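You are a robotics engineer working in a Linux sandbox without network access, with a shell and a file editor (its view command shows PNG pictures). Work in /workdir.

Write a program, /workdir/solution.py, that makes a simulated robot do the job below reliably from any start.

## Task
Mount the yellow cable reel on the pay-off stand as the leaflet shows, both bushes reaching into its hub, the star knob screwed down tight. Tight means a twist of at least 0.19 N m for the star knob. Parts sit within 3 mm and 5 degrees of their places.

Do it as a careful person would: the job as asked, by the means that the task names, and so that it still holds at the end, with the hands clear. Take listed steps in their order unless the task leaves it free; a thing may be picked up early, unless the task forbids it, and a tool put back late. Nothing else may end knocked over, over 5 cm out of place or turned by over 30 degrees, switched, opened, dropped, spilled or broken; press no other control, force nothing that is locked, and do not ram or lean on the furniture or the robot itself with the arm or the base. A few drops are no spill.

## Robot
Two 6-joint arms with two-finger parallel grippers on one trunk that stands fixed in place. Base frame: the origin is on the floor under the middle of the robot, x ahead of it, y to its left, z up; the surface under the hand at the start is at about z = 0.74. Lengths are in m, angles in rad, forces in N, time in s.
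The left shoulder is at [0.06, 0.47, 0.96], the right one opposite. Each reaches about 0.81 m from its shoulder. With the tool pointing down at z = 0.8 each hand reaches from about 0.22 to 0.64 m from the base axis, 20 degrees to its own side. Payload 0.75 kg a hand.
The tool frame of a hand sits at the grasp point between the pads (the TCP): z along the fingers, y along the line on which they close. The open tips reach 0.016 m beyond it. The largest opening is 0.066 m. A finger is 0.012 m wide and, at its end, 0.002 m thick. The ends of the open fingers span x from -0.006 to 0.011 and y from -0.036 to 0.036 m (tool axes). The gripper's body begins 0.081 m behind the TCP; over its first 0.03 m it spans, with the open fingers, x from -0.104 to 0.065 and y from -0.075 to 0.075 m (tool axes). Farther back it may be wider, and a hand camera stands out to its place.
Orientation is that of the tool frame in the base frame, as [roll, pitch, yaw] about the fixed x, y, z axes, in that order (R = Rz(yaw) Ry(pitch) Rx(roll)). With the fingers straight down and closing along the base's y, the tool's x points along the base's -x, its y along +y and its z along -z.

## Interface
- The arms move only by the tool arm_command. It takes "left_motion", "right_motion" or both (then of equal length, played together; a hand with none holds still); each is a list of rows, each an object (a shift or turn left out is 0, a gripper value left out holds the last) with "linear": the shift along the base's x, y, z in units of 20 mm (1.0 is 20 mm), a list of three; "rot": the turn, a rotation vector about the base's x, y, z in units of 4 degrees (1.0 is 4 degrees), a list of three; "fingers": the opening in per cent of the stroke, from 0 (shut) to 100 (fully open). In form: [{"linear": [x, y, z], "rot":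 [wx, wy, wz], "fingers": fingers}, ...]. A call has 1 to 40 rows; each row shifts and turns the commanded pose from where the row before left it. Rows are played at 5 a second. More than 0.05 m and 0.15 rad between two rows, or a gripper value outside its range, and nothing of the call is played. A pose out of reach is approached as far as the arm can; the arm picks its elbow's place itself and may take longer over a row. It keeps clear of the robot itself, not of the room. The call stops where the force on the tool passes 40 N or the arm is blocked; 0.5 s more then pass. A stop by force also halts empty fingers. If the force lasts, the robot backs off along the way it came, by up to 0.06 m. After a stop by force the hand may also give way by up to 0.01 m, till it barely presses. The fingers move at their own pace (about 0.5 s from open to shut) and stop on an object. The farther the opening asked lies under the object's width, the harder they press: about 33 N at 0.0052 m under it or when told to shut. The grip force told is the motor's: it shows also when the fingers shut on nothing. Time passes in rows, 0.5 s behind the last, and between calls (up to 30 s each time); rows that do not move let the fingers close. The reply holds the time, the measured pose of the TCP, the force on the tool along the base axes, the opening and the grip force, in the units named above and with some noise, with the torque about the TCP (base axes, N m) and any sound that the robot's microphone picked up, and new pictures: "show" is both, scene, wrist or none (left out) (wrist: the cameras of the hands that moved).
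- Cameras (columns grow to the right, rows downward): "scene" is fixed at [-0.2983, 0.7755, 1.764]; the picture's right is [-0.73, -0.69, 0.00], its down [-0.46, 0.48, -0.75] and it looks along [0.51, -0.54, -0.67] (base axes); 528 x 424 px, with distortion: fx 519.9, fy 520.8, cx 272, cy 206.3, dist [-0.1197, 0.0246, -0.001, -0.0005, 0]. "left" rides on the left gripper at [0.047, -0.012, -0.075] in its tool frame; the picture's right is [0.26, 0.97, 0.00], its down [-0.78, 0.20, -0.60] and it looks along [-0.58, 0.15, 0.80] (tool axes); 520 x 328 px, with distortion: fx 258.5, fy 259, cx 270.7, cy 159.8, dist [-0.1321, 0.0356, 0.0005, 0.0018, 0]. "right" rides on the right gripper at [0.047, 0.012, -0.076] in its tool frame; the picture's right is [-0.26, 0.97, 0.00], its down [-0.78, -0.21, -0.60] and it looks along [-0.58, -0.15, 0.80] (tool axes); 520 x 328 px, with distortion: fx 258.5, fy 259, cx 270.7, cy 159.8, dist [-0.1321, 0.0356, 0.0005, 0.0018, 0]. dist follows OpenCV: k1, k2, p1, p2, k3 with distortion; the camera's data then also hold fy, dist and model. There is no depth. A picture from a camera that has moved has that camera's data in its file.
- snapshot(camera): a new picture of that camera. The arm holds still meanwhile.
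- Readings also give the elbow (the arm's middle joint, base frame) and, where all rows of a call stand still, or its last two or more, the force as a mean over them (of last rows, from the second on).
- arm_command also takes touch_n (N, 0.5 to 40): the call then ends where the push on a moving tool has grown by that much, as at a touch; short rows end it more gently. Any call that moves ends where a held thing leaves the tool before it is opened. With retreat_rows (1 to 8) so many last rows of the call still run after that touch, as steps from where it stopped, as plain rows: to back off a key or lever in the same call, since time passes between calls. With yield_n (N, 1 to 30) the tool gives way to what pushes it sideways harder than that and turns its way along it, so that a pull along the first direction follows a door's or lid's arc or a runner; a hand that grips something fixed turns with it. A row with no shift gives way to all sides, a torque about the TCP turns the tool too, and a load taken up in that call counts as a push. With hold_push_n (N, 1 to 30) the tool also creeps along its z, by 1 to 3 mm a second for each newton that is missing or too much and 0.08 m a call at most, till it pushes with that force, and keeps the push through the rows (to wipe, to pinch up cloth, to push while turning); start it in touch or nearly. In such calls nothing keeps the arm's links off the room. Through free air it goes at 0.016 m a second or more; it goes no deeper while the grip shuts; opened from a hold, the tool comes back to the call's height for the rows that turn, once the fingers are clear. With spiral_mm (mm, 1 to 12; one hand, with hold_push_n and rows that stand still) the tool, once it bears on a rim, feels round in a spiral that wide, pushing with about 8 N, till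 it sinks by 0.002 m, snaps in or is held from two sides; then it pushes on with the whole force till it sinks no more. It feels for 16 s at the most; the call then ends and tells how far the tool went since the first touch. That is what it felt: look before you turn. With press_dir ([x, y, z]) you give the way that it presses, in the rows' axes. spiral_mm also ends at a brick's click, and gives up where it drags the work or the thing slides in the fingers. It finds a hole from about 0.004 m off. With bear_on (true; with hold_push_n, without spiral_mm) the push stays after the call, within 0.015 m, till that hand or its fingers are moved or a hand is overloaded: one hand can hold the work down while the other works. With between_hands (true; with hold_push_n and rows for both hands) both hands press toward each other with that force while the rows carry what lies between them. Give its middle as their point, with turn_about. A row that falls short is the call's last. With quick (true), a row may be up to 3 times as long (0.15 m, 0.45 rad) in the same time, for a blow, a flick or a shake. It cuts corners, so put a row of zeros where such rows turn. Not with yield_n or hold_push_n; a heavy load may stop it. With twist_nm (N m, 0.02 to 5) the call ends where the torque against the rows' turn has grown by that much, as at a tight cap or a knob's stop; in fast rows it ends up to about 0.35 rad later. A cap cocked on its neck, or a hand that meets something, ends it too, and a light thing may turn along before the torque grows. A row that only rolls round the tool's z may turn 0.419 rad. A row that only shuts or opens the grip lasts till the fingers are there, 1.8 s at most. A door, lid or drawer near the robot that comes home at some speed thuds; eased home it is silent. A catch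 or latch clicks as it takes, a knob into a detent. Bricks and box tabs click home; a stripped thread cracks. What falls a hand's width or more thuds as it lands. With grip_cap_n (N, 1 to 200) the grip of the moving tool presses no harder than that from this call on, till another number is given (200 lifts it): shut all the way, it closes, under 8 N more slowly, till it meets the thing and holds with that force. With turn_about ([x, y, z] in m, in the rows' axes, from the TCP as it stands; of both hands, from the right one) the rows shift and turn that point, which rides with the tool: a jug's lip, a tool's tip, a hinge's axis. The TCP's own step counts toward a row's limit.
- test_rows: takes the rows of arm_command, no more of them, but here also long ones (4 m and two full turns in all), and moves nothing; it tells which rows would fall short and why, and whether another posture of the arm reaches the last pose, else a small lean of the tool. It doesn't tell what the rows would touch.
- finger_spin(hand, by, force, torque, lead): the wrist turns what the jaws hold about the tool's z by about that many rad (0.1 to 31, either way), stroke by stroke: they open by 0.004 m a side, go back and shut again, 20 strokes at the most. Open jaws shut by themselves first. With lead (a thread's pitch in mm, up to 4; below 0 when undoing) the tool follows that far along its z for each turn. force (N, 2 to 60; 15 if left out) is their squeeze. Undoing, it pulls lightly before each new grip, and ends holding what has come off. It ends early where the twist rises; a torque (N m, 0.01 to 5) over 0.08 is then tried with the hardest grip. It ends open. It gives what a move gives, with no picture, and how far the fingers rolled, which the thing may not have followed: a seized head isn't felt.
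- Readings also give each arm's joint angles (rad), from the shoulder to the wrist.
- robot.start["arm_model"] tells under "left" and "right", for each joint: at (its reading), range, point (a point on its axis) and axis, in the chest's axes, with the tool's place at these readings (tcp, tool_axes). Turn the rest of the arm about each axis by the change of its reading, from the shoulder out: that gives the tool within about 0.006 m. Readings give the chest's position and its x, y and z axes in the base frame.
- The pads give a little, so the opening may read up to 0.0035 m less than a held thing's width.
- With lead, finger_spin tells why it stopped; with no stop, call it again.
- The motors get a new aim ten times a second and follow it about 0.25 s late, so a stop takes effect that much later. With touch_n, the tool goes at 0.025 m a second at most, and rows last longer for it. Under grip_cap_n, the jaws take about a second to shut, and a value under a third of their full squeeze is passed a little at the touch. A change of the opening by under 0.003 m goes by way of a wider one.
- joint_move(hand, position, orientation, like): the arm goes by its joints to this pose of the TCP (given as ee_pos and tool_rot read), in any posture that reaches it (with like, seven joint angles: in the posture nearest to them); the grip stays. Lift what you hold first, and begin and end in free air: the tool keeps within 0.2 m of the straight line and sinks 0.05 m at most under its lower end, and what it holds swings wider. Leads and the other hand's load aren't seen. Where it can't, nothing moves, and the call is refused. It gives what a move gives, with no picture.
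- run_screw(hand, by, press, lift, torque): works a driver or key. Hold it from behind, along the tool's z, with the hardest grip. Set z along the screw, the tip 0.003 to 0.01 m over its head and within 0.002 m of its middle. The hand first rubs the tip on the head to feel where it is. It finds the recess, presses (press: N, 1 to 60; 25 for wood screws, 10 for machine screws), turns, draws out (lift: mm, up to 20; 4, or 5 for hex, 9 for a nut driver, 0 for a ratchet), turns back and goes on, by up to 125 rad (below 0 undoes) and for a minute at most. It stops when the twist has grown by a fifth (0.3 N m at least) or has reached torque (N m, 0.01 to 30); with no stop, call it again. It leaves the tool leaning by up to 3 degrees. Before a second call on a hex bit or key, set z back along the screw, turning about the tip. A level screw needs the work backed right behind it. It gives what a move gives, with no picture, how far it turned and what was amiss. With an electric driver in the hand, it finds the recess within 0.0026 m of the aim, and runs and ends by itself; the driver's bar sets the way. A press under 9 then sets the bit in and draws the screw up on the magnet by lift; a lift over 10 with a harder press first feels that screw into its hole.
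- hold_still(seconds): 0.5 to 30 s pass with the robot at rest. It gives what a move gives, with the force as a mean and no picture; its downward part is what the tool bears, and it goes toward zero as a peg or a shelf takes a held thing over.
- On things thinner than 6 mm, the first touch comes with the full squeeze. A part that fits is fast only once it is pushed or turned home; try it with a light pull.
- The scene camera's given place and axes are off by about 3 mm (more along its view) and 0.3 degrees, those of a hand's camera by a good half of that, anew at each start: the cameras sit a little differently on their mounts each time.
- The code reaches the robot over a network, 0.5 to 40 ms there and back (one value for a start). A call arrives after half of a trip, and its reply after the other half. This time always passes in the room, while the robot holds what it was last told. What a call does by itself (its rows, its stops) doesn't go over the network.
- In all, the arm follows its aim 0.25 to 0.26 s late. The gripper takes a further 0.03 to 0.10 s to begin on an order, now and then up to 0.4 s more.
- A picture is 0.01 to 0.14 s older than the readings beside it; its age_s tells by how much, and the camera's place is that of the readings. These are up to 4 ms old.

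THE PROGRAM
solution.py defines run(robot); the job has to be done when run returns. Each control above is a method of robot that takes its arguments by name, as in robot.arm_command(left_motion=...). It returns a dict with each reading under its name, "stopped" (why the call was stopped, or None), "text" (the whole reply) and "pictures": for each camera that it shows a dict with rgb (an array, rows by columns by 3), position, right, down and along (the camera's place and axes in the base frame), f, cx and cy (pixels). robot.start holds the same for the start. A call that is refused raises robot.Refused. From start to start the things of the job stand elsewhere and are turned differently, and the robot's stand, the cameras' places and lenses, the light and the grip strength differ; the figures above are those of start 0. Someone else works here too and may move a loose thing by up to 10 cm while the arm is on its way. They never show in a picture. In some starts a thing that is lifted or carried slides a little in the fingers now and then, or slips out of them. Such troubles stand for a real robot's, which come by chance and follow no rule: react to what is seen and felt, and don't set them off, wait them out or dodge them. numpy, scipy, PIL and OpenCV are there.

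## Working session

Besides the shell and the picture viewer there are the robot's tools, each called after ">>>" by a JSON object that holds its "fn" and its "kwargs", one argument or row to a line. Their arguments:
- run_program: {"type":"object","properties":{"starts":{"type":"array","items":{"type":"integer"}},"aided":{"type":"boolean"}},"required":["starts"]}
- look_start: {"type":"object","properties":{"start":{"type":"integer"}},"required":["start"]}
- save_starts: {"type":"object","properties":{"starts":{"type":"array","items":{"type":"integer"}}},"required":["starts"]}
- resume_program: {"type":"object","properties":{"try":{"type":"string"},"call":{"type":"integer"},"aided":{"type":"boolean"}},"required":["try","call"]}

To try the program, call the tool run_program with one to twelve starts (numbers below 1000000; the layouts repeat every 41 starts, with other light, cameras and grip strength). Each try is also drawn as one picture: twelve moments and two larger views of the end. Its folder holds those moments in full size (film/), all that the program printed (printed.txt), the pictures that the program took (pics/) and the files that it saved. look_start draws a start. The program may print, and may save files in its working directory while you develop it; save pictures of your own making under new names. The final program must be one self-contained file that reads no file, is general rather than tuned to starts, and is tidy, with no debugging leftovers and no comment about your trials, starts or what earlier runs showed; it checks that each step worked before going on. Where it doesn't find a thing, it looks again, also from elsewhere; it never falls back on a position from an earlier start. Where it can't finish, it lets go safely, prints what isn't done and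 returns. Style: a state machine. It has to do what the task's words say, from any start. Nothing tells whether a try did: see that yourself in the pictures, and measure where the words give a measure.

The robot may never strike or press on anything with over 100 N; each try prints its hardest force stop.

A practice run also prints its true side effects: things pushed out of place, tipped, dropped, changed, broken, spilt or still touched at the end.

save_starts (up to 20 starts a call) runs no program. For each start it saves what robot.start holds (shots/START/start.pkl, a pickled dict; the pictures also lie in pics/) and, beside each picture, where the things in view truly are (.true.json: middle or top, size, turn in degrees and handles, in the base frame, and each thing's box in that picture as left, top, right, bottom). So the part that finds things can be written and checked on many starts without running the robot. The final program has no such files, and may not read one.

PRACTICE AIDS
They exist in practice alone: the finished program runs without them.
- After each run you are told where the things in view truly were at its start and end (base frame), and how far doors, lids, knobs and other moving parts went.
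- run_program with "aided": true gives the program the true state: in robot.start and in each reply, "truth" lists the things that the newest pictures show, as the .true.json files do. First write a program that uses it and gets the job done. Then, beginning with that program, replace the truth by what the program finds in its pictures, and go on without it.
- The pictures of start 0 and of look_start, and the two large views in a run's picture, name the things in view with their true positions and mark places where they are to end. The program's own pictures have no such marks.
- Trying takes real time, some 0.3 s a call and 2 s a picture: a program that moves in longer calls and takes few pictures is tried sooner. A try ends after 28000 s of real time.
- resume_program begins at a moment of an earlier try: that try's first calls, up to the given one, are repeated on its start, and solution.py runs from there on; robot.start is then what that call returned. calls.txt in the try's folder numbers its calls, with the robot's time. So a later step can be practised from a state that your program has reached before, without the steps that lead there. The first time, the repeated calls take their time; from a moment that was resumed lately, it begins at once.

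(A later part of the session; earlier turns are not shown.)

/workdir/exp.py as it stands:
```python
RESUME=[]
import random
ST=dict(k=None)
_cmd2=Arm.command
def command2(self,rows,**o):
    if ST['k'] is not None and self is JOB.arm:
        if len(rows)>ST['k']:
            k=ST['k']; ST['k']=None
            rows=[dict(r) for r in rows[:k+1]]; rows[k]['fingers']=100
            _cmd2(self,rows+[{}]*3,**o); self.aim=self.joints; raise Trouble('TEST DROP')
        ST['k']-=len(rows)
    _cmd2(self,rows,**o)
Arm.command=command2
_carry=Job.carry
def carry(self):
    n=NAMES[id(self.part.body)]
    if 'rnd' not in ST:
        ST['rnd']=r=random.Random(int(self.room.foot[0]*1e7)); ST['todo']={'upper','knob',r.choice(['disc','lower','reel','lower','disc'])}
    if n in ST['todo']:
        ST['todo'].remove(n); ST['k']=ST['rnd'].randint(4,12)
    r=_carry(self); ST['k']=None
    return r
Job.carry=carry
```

```bash
cd /workdir && ls && wc -l src/* && cat build.sh sh_.sh sm.py
```

```text
a.py
b.py
build.sh
c.py
cal1.pkl
cal1.py
cal2.py
cal3.py
d1.py
d2.py
d3.py
d4.py
d5.py
d6.py
d7.py
d8.py
dev.py
dev_old.py
dims.py
drops.pkl
ed.py
exp.py
exp_drop.py
exp_drop2.py
exp_knob.py
exp_reel.py
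exp_stack.py
exp_turn.py
fin1.py
fin2.py
fr1.py
fr2.py
fr3.py
fr4.py
geo.py
lay.pkl
lay.py
lib0.py
mkdrops.py
mont.py
pics
r1.py
r2.py
r3.py
r4.py
rooms.pkl
runs
sh_.sh
shots
sl.py
sm.py
solution.py
src
src_035plus
src_041
src_pre_recovery
start0
sv.out
sv.py
t2.py
t3.py
t4.py
t5.py
t6.py
t7.py
t8.py
t9.py
t_core.py
tl.py
v.py
view
   99 src/10_base.py
  196 src/20_view.py
  186 src/30_shapes.py
  267 src/40_find.py
  257 src/50_arm.py
  437 src/60_plan.py
  587 src/70_job.py
 2029 total
cat src/[1-7]*.py dev.py exp.py > solution.py
# sh sh_.sh run from to
grep -v "^   \[[0-9]*\] {" runs/$1/dbg.txt | awk -v a=$2 -v b=$3 '{ if (match($0,/^ *(\[stop )?[0-9]+/)) { s=substr($0,RSTART,RLENGTH); gsub(/[^0-9]/,"",s); n=s+0 } if (n>=a && n<=b) print }' | sed 's/stopped in row/row/; s/the force on the tool passed its limit at//; s/(the readings.*//; s/; the commanded pose.*//' | cut -c1-185
import sys,glob,re,ast
GOOD=dict(disc=[.764],bush=[.781,.843],reel=[.812],spring=[.866],knob=[.890])
for run in sys.argv[1:]:
  for d in sorted(glob.glob(f'/workdir/runs/{run}*'),key=lambda d:int(d.split('start')[1])):
    try: T=open(d+'/dbg.txt').read().split('\n')
    except Exception as e: print(d,e); continue
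    seq=[];notes=[];last='0'
    for l in T:
        m=re.match(r'(\d+) t(\d+) ([A-Z_]+)$',l)
        if m:
            last=m.group(1)
            s=m.group(3)
            if s in('SEARCH','JIGGLE','PUT_DOWN','SCREW','TIGHTEN','GIVE_UP'): seq.append(s.lower()+'@'+last)
        elif l.startswith('    plan'):
            m=re.match(r'    plan (.*) (left|right) lean (-?\d+) turn (-?\d+)',l); seq.append('%s:%s%s/%s'%(m.group(1).split()[0 if 'bush' in m.group(1) else -1],m.group(2)[0].upper(),m.group(3),m.group(4)))
        elif l.startswith('PRINT') and not l.endswith('is mounted.'): seq.append('<<'+last+' '+l[6:]+'>>')
        elif l.startswith('   [stop') and 'twist' not in l and 'spiral' not in l: seq.append(l.strip()[:70])
        elif l.startswith('end'):
            tr=ast.literal_eval(l[l.index('['):])
            seq.append('END '+l.split()[1]+' '+' '.join('%s%.3f'%(n[0],c[2])+('' if abs(t)<3 or abs(t)>177 else '/t%d'%t) for n,c,t in tr if n in GOOD))
    print('==',d.split('/')[-1],' '.join(seq))
```

```bash
cd /workdir && cat src/10_base.py src/20_view.py src/30_shapes.py
```

```text
from collections import namedtuple
from functools import partial
from itertools import islice, product, takewhile

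import cv2
import numpy as np
from scipy.ndimage import gaussian_filter1d

MM = 1e-3
DEG = np.pi / 180
UP = np.array([0.0, 0.0, 1.0])
TABLE_Z = 0.74


# ---------------------------------------------------------------- poses

def rotation(vector):
    return cv2.Rodrigues(np.asarray(vector, float))[0]


def rotation_vector(matrix):
    skew = 0.5 * (matrix - matrix.T)[[2, 0, 1], [1, 2, 0]]
    sine, cosine = np.linalg.norm(skew), 0.5 * (np.trace(matrix) - 1)
    if cosine < -0.99:
        return cv2.Rodrigues(np.ascontiguousarray(matrix))[0].ravel()
    return skew * np.arctan2(sine, cosine) / max(sine, 1e-12)


def make_pose(position=(0, 0, 0), axes=np.eye(3)):
    """A 4 x 4 pose; the axes (columns) are made exactly orthonormal."""
    u, _, v = np.linalg.svd(axes)
    pose = np.eye(4)
    pose[:3, :3], pose[:3, 3] = u @ v, position
    return pose


def upright(position, yaw=0.0):
    return make_pose(position, rotation(UP * yaw))


def inverse(pose):
    return np.linalg.inv(pose)


def apply(pose, points):
    return np.asarray(points) @ pose[:3, :3].T + pose[:3, 3]


def nudged(pose, step):
    """The pose turned by step[:3] about its own origin and shifted by step[3:]."""
    out = pose.copy()
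    out[:3, :3] = rotation(step[:3]) @ pose[:3, :3]
    out[:3, 3] += step[3:]
    return out


def raised(pose, height):
    return nudged(pose, np.r_[0, 0, 0, 0, 0, height])


def step_between(start, goal):
    """The step with nudged(start, step) == goal."""
    return np.r_[rotation_vector(goal[:3, :3] @ start[:3, :3].T), goal[:3, 3] - start[:3, 3]]


def yaw_of(pose):
    return np.arctan2(pose[1, 0], pose[0, 0])


def tilt_of(pose):
    return np.arccos(np.clip(pose[2, 2], -1, 1))


def tipping_of(pose):
    """The pose without its spin: at its place, with the least turn that takes the vertical to its z."""
    hinge = np.cross(UP, pose[:3, 2])
    return make_pose(pose[:3, 3], rotation(hinge * tilt_of(pose) / max(np.linalg.norm(hinge), 1e-9)))


def spin_of(pose):
    return yaw_of(inverse(tipping_of(pose)) @ pose)


def wrapped(angle, period=2 * np.pi):
    return (angle + period / 2) % period - period / 2


def heading(angle):
    return np.stack([np.cos(angle), np.sin(angle), 0 * angle], -1)


def level_distance(a, b):
    return np.linalg.norm((np.asarray(a)[..., :2] - np.asarray(b)[..., :2]), axis=-1)


def tool_axes(yaw, lean=0.0):
    """Fingers down, then leaning so that they point toward the heading yaw."""
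    return rotation(UP * yaw) @ rotation([0, -lean, 0]) @ np.diag([-1.0, 1.0, -1.0])


# ---------------------------------------------------------------- pictures

def camera_pose(picture):
    axes = np.array([picture["right"], picture["down"], picture["along"]], float).T
    return make_pose(picture["position"], axes)


class View:
    """A picture with the pose of its camera and, on a hand, of the fingers in it."""

    def __init__(self, picture, pose, tool=None, opening=0.0):
        self.rgb = np.asarray(picture["rgb"], np.float32)
        self.focal = np.array([picture["f"], picture.get("fy", picture["f"])])
        self.centre = np.array([picture["cx"], picture["cy"]])
        self.dist = np.array(picture.get("dist", np.zeros(5)), float)
        self.size = np.array(self.rgb.shape[1::-1])
        self.pose, self.tool, self.opening = pose, tool, opening
        self.slope_maps = {}

    @property
    def eye(self):
        return self.pose[:3, 3]

    def project(self, points):
        """Pixels of base-frame points; those behind or far beside the lens land outside."""
        local = (points - self.eye) @ self.pose[:3, :3]
        depth = np.maximum(local[..., 2], 1e-4)
        x, y = np.clip(local[..., 0] / depth, -2, 2), np.clip(local[..., 1] / depth, -2, 2)
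        k1, k2, p1, p2, k3 = self.dist
        r = x * x + y * y
        gain = 1 + r * (k1 + r * (k2 + r * k3))
        bent = np.stack([x * gain + 2 * p1 * x * y + p2 * (r + 2 * x * x),
                         y * gain + 2 * p2 * x * y + p1 * (r + 2 * y * y)], -1)
        return bent * self.focal + self.centre

    def shows(self, points, margin=2 * MM):
        """Which points lie inside the picture and are not behind the hand's own fingers."""
        pixels = self.project(points)
        seen = np.all((pixels > 3) & (pixels < self.size - 4), -1)
        if self.tool is not None:
            to_tool = inverse(self.tool)
            seen &= ~behind_fingers(apply(to_tool, self.eye), apply(to_tool, points),
                                    self.opening, margin)
        return seen

    def clear_pixels(self):
        """1 at the pixels that show the room, 0 at those on or near the hand's own fingers."""
        width, height = self.size
        grid = np.stack(np.meshgrid(np.arange(1.5, width, 4), np.arange(1.5, height, 4)), -1)
        rays = cv2.undistortPoints(((grid - self.centre) / self.focal).reshape(-1, 1, 2), np.eye(3), self.dist)
        points = apply(self.pose, 0.3 * np.dstack([rays, np.ones((len(rays), 1))]))
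        clear = self.shows(points, 3 * MM).reshape(grid.shape[:2])
        return cv2.resize(clear.astype(np.float32), (width, height))

    def colours(self, pixels):
        """Interpolated colours at a 2-D array of pixels."""
        return cv2.remap(self.rgb, pixels.astype(np.float32), None, cv2.INTER_LINEAR,
                         borderMode=cv2.BORDER_REPLICATE)

    def normals(self, points, tangents):
        """Pixels of outline points, and unit vectors along and across the outline there."""
        pixels = self.project(points)
        along = self.project(points + tangents * 0.1 * MM) - pixels
        along /= np.maximum(np.linalg.norm(along, axis=-1, keepdims=True), 1e-9)
        return pixels, along, along[..., ::-1] * [-1, 1]

    def strengths(self, pixels, across, signal, blur):
        """How sharply the colour changes across an outline, at a 2-D array of pixels."""
        if blur not in self.slope_maps:
            smooth = cv2.GaussianBlur(self.rgb, (0, 0), blur)
            level = (smooth.mean(2, keepdims=True) + 30) / blur
            self.slope_maps[blur] = [np.gradient(smooth, axis=axis) / level for axis in (1, 0)]
        pixels = pixels.astype(np.float32)
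        slope = sum(cv2.remap(slopes, pixels, None, cv2.INTER_LINEAR) * across[:, [k]].astype(np.float32)
                    for k, slopes in enumerate(self.slope_maps[blur]))
        return np.where(signal.any(1), -np.einsum("npc,pc->np", slope, signal),
                        np.sqrt(np.einsum("npc,npc->np", slope, slope) / 3))

    def edges(self, points, tangents, span, signal):
        """Search across the outline, span pixels each way: edge pixels, normals, strengths.

        signal holds for each point the weights of the colour mix that falls toward the
        outside of the outline; with all three zero any change of colour counts.
        """
        pixels, along, across = self.normals(points, tangents)
        offsets = np.arange(-span - 2, span + 2.01, 0.5)
        line = pixels[:, None] + offsets[:, None] * across[:, None]
        profile = sum(self.colours(line + k * along[:, None]) for k in (-1, 0, 1)) / 3
        slope = gaussian_filter1d(profile, 1.4, axis=1, order=1) * 2
        strength = np.where(signal.any(1)[:, None], -(slope * signal[:, None]).sum(2),
                            np.linalg.norm(slope, axis=2) / np.sqrt(3))
        peaks = (strength >= np.roll(strength, 1, 1)) & (strength > np.roll(strength, -1, 1))
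        merit = np.maximum(strength, 0) ** 0.7 * peaks * (1 - 0.6 * (offsets / (span + 1)) ** 2)
        best = merit[:, 3:-3].argmax(1) + 3
        row = np.arange(len(best))
        a, b, c = (strength[row, best + k] for k in (-1, 0, 1))
        found = offsets[best] + 0.5 * np.clip((a - c) / (2 * (a - 2 * b + c) - 1e-9), -1, 1)
        contrast = b * peaks[row, best] / (profile[row, best].mean(1) + 30)
        return pixels + found[:, None] * across, across, contrast


# A finger as a convex wedge: rows (normal, offset) in the tool frame, y from its inner face.
FINGER_WEDGE = np.array([[0, -1, 0, 0.0], [0, 0, 1, 16 * MM], [-0.965, 0, 0.262, 5.3 * MM],
                         [0.950, 0, 0.313, 13.5 * MM], [0, 0.925, 0.38, 8.7 * MM]])


def behind_fingers(eye, points, opening, margin):
    """Whether the lines of sight from eye to the points (tool frame) pass through a finger."""
    hidden = np.zeros(points.shape[:-1], bool)
    for side in (1, -1):
        start = eye * [1, side, 1] - [0, opening / 2, 0]
        sight = (points - eye) * [1, side, 1]
        room = FINGER_WEDGE[:, 3] + margin - FINGER_WEDGE[:, :3] @ start
        rate = sight @ FINGER_WEDGE[:, :3].T
        limit = room / np.where(np.abs(rate) < 1e-9, 1e-9, rate)
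        enter = np.where(rate < 0, limit, 0).max(-1)
        leave = np.where(rate >= 0, limit, 1).min(-1)
        hidden |= np.maximum(enter, 0) < np.minimum(leave, 1)
    return hidden


class Fit:
    """Where an outline lies in a picture, how sure that is, and how much of it has edges."""

    def __init__(self, pose, information=np.zeros((6, 6)), support=0.0, count=0):
        self.pose, self.information, self.support, self.count = pose, information, support, count

    @property
    def position(self):
        return self.pose[:3, 3]


def align(view, shape, guess, spread, spans, hidden=None, bearing=0.0):
    """Pull a shape's outline onto the picture's edges, searching spans pixels wide in turn.

    spread is how far the six parts of the pose may be expected to lie from the guess, with x
    toward the bearing; hidden(points) tells outline points that other things cover.
    """
    turn = np.kron(np.eye(2), rotation(UP * bearing))
    prior = turn @ np.diag(1 / np.asarray(spread, float) ** 2) @ turn.T
    pose = guess
    tolerance = max(1.0, shape.roughness * view.focal[0] / np.linalg.norm(guess[:3, 3] - view.eye))
    for span in np.maximum(spans, 1.5 * tolerance):
        local, tangents, signal = shape.outline(apply(inverse(pose), view.eye))
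        seen = view.shows(apply(pose, local), shape.margin)
        if hidden is not None:
            seen &= ~hidden(apply(pose, local))
        if seen.sum() < 8:
            return Fit(guess)
        local = local[seen]
        found, across, contrast = view.edges(apply(pose, local), tangents[seen] @ pose[:3, :3].T,
                                             span, signal[seen])
        trust = np.clip(contrast / shape.contrast - 0.5, 0, 1)

        def misses(place):
            return ((view.project(apply(place, local)) - found) * across).sum(1)

        miss = misses(pose)
        slopes = np.array([misses(nudged(pose, e * 1e-6)) - miss for e in np.eye(6)]).T / 1e-6
        step, offset = np.zeros(6), step_between(guess, pose)
        for scale in np.array([1.0, 0.6, 0.4, 0.3, 0.3]) * span:
            weight = trust / (1 + ((miss + slopes @ step) / scale) ** 2) ** 2 / max(span / 3, 0.7) ** 2
            information = slopes.T @ (slopes * weight[:, None])
            step = -np.linalg.solve(information + prior, slopes.T @ (weight * miss) + prior @ offset)
        pose = nudged(pose, step)
    hits = trust * (np.abs(misses(pose)) < tolerance)
    return Fit(pose, information, hits.mean(), hits.sum())


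def edge_scores(view, shape, pose, shifts, step, hidden=None):
    """How well the shape's outline meets edges for each of these shifts, which lie step apart."""
    pixel = np.linalg.norm(pose[:3, 3] - view.eye) / view.focal[0]
    local, tangents, signal = shape.outline(apply(inverse(pose), view.eye))
    points = apply(pose, local)
    seen = view.shows(points) if hidden is None else view.shows(points) & ~hidden(points)
    if seen.sum() < 8:
        return np.zeros(len(shifts))
    across = view.normals(points[seen], tangents[seen] @ pose[:3, :3].T)[2]
    pixels = view.project(points[seen] + shifts[:, None])
    strength = np.maximum(view.strengths(pixels, across, signal[seen], round(max(0.8, 0.6 * step / pixel), 1)), 0)
    return (strength / (strength + shape.contrast)).mean(1)


def search(view, shape, guess, reach, hidden=None):
    """The pose, shifted sideways by up to reach, whose outline meets most edges."""
    step = max(np.linalg.norm(guess[:3, 3] - view.eye) / view.focal[0], reach / 14)
    offsets = np.arange(-reach, reach + step / 2, step)
    shifts = np.stack(np.meshgrid(offsets, offsets, [0.0]), -1).reshape(-1, 3)
    best = (0.0, guess)
    for yaw in np.arange(0, shape.symmetry + 1e-9, 10 * DEG)[:6]:
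        pose = guess @ upright([0, 0, 0], yaw)
        score = edge_scores(view, shape, pose, shifts, step, hidden)
        if score.max() > best[0]:
            best = (score.max(), nudged(pose, np.r_[0, 0, 0, shifts[score.argmax()]]))
    return best[1]

# ---------------------------------------------------------------- shapes

def ring(radius, height, count):
    """Points and tangents of a level circle, counter-clockwise from above."""
    angle = np.arange(count) * 2 * np.pi / count
    return heading(angle) * radius + UP * height, heading(angle + np.pi / 2)


def segment(start, end, count):
    start, end = np.array(start, float), np.array(end, float)
    share = (np.arange(count)[:, None] + 1) / (count + 1)
    return start + share * (end - start), np.tile((end - start) / np.linalg.norm(end - start), (count, 1))


def joined(pieces):
    """One outline from pieces (points, tangents, signal)."""
    return (np.vstack([p[0] for p in pieces]), np.vstack([p[1] for p in pieces]),
            np.vstack([np.tile(p[2], (len(p[0]), 1)) for p in pieces]))


def outside(*excesses):
    """Distance from a convex solid, given how far a point lies beyond its square sets of faces."""
    excess = np.array(excesses)
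    return np.linalg.norm(np.maximum(excess, 0), axis=0) + np.minimum(excess.max(0), 0)


ANY = np.zeros(3)
BRIGHT = np.ones(3) / 3
GREEN = np.array([-1.0, 1.0, 0.0])
RED = np.array([1.0, -1.0, 0.0])
COLD = np.array([-1.0, 0.0, 1.0])


class Stand:
    """The pay-off stand; its origin lies on the table under the spindle."""
    half, plate, collar, shoulder, top = 99.4 * MM, 10 * MM, 20 * MM, 130 * MM, 151 * MM
    margin, contrast, roughness = 2 * MM, 0.03, 0.0

    def __init__(self, bare, signal):
        self.bare, self.signal = bare, signal

    def outline(self, eye):
        pieces = []
        for k in range(4):
            out, side = heading(k * np.pi / 2), heading((k + 1) * np.pi / 2)
            middle = out * self.half + UP * (0 if eye @ out > self.half + 3 * MM else self.plate)
            pieces.append((*segment(middle - side * 0.096, middle + side * 0.096, 36), self.signal))
        if self.bare:
            pieces.append((*ring(29.8 * MM, self.collar, 40), ANY))
        return joined(pieces)


class Leaflet:
    """The leaflet on its easel; its origin is the middle of its front edge, x points behind it."""
    half, depth, height, lean = 210 * MM, 193 * MM, 265 * MM, 30 * DEG

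    @classmethod
    def distance(cls, points):
        x, y, z = np.moveaxis(points, -1, 0)
        front = np.maximum(z * np.sin(cls.lean) - x * np.cos(cls.lean), z - cls.height)
        return outside(np.maximum(front, x - cls.depth), np.abs(y) - cls.half)


class Fingers:
    """The outer contour of both fingertips, in the tool frame."""
    margin, contrast, roughness = 0.0, 0.08, 0.0
    lines = np.array([[(-21.0, 5.25, -40), (-1.06, -0.17, 15.95)],
                      [(-1.06, -0.17, 15.95), (8.44, -0.17, 15.95)],
                      [(8.44, 2.78, 15.95), (15.92, 17.39, -20)]]) * MM

    def __init__(self, opening):
        self.opening = opening

    def outline(self, eye):
        pieces = []
        for side in (1, -1):
            for line, count in zip((self.lines + [0, self.opening / 2, 0]) * [1, side, 1], (14, 5, 14)):
                pieces.append((*segment(*line[::-side], count), -BRIGHT))
        return joined(pieces)


class Body:
    """A round part, made of tubes (inner radius, outer radius, bottom, top), all in mm.

    edges (radius, height, signal) are circles that show wherever they are in sight; rims are
    circles that show only against the background; face is the pair of radii between which its
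    material shows from above. The origin is the middle of the underside.
    """
    margin, contrast, roughness = 1.5 * MM, 0.025, 0.0
    symmetry = 0.0

    def __init__(self, material, face, tubes, edges, rims):
        self.material, self.face, self.tubes = material, np.array(face) * MM, np.array(tubes) * MM
        self.radius, self.height = self.tubes[:, 1].max(), self.tubes[:, 3].max()
        pieces = [(*self.circle(r * MM, z * MM), signal) for r, z, signal in [*edges, *rims]]
        self.curves = joined(pieces)
        self.is_rim = np.arange(len(self.curves[0])) >= sum(len(p[0]) for p in pieces[:len(edges)])

    def circle(self, radius, height):
        return ring(radius, height, int(24 + radius / MM))

    def spread(self, tilt, *shifts):
        """The spread of a pose, from that of its tilt in degrees and of its shifts in mm."""
        return np.r_[tilt * DEG, tilt * DEG, 0.1 if self.symmetry else tilt * DEG, np.array(shifts) * MM]

    def middle(self, pose):
        return apply(pose, UP * self.height / 2)

    def lowest(self, pose):
        """The height of the body's lowest point above the table."""
        corners = self.tubes[:, 2:] * pose[2, 2] - self.tubes[:, [1]] * np.sin(tilt_of(pose))
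        return pose[2, 3] + corners.min() - TABLE_Z

    def distance_from_axis(self, points):
        return np.linalg.norm(points[..., :2], axis=-1)

    def contains(self, points, grow=0.0):
        r, z = self.distance_from_axis(points), points[..., 2]
        inside = np.zeros(r.shape, bool)
        for inner, outer, bottom, top in self.tubes:
            inside |= (r > inner - grow) & (r < outer + grow) & (z > bottom - grow) & (z < top + grow)
        return inside

    def crossings(self, eye, points, grow):
        """Whether each line of sight meets the body before, and beyond, its point."""
        sight = eye - points
        length = np.linalg.norm(sight, axis=-1, keepdims=True)
        sight = sight / length
        nearest = ((UP * self.height / 2 - points) * sight).sum(-1, keepdims=True)
        way = nearest + np.linspace(-1, 1, 60) * (np.hypot(self.radius, self.height / 2) + abs(grow))
        inside = self.contains(points[..., None, :] + way[..., None] * sight[..., None, :], grow)
        return (inside & (way > 0) & (way < length)).any(-1), (inside & (way <= 0)).any(-1)

    def outline(self, eye):
        points, tangents, signal = self.curves
        before, beyond = self.crossings(eye, points, -0.3 * MM)
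        seen = ~before & ~(beyond & self.is_rim)
        return points[seen], (tangents * np.sign(eye[2] - points[:, 2:]))[seen], signal[seen]


class StarBody(Body):
    """A body whose widest tube has six lobes, one of them along x."""
    symmetry = np.pi / 3
    core, lobe = 17 * MM, 1.64 * MM

    def dent(self, points):
        angle = np.arctan2(points[..., 1], points[..., 0])
        return self.lobe * (1 - np.cos(6 * angle)) * (np.linalg.norm(points[..., :2], axis=-1) > self.core)

    def circle(self, radius, height):
        points = ring(radius, height, 72 if radius > self.core else 30)[0]
        points[:, :2] *= 1 - self.dent(points)[:, None] / radius
        tangents = np.roll(points, -1, 0) - np.roll(points, 1, 0)
        return points, tangents / np.linalg.norm(tangents, axis=1)[:, None]

    def distance_from_axis(self, points):
        return super().distance_from_axis(points) + self.dent(points)


class CoilBody(Body):
    """A spring: bare steel shows by its cold colour, along its sides too."""
    contrast, roughness = 0.008, 1.2 * MM

    def outline(self, eye):
        side = heading(np.arctan2(eye[1], eye[0]) + np.pi / 2) * self.radius
        low, high = UP * 2 * MM, UP * (self.height - 2 * MM)
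        flanks = [(*segment(side + low, side + high, 5), COLD), (*segment(high - side, low - side, 5), COLD)]
        pieces = [super().outline(eye)] + [joined(flanks)] * int(np.linalg.norm(eye[:2]) > 0.4 * eye[2])
        return tuple(np.vstack(column) for column in zip(*pieces))


DISC = Body("cork", (11, 26), [(8.7, 28, 0, 9)], [(28, 9, ANY), (8.7, 9, ANY)], [(28, 0, ANY)])
NECK_UP_BUSH = Body("white", (11, 23), [(8.5, 26, 0, 9.8), (8.5, 14.1, 0, 21.5), (8.5, 13.1, 0, 24)],
                    [(26, 9.8, ANY), (8.5, 24, ANY), (13.1, 24, ANY), (14.1, 9.8, ANY)], [(26, 0, ANY)])
NECK_DOWN_BUSH = Body("white", (11, 23), [(8.5, 26, 14.4, 24), (8.5, 14.1, 0, 24)],
                      [(26, 24, ANY), (8.5, 24, ANY)], [(26, 14.4, ANY)])
REEL = Body("black", (0, 78),
            [(46, 82, 62, 66), (46, 70, 0, 66), (46, 82, 0, 4), (15.1, 46, 31.7, 34.3), (15.1, 18.8, 0, 66)],
            [(82, 62, ANY), (46, 66, ANY), (18.8, 66, ANY), (15.1, 66, ANY)], [(82, 66, ANY), (82, 0, ANY)])
SPRING = CoilBody("steel", (0, 12), [(10.3, 13.6, 3, 19), (10.3, 10.4, 0, 22)],
                  [(13.6, 19, COLD)], [(13.6, 3, COLD)])
KNOB = StarBody("red", (7, 20), [(5.35, 24.4, 10.2, 22.6), (5.35, 15, 0, 24)],
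                [(5.35, 24, -BRIGHT)], [(24.4, 22.6, RED), (24.4, 10.2, RED)])
HUB_UP_KNOB = StarBody("red", (7, 20), [(5.35, 24.4, 1.4, 13.8), (5.35, 15, 0, 24)],
                       [(5.35, 24, -BRIGHT), (15, 24, ANY)], [(24.4, 13.8, RED), (24.4, 1.4, RED)])
```

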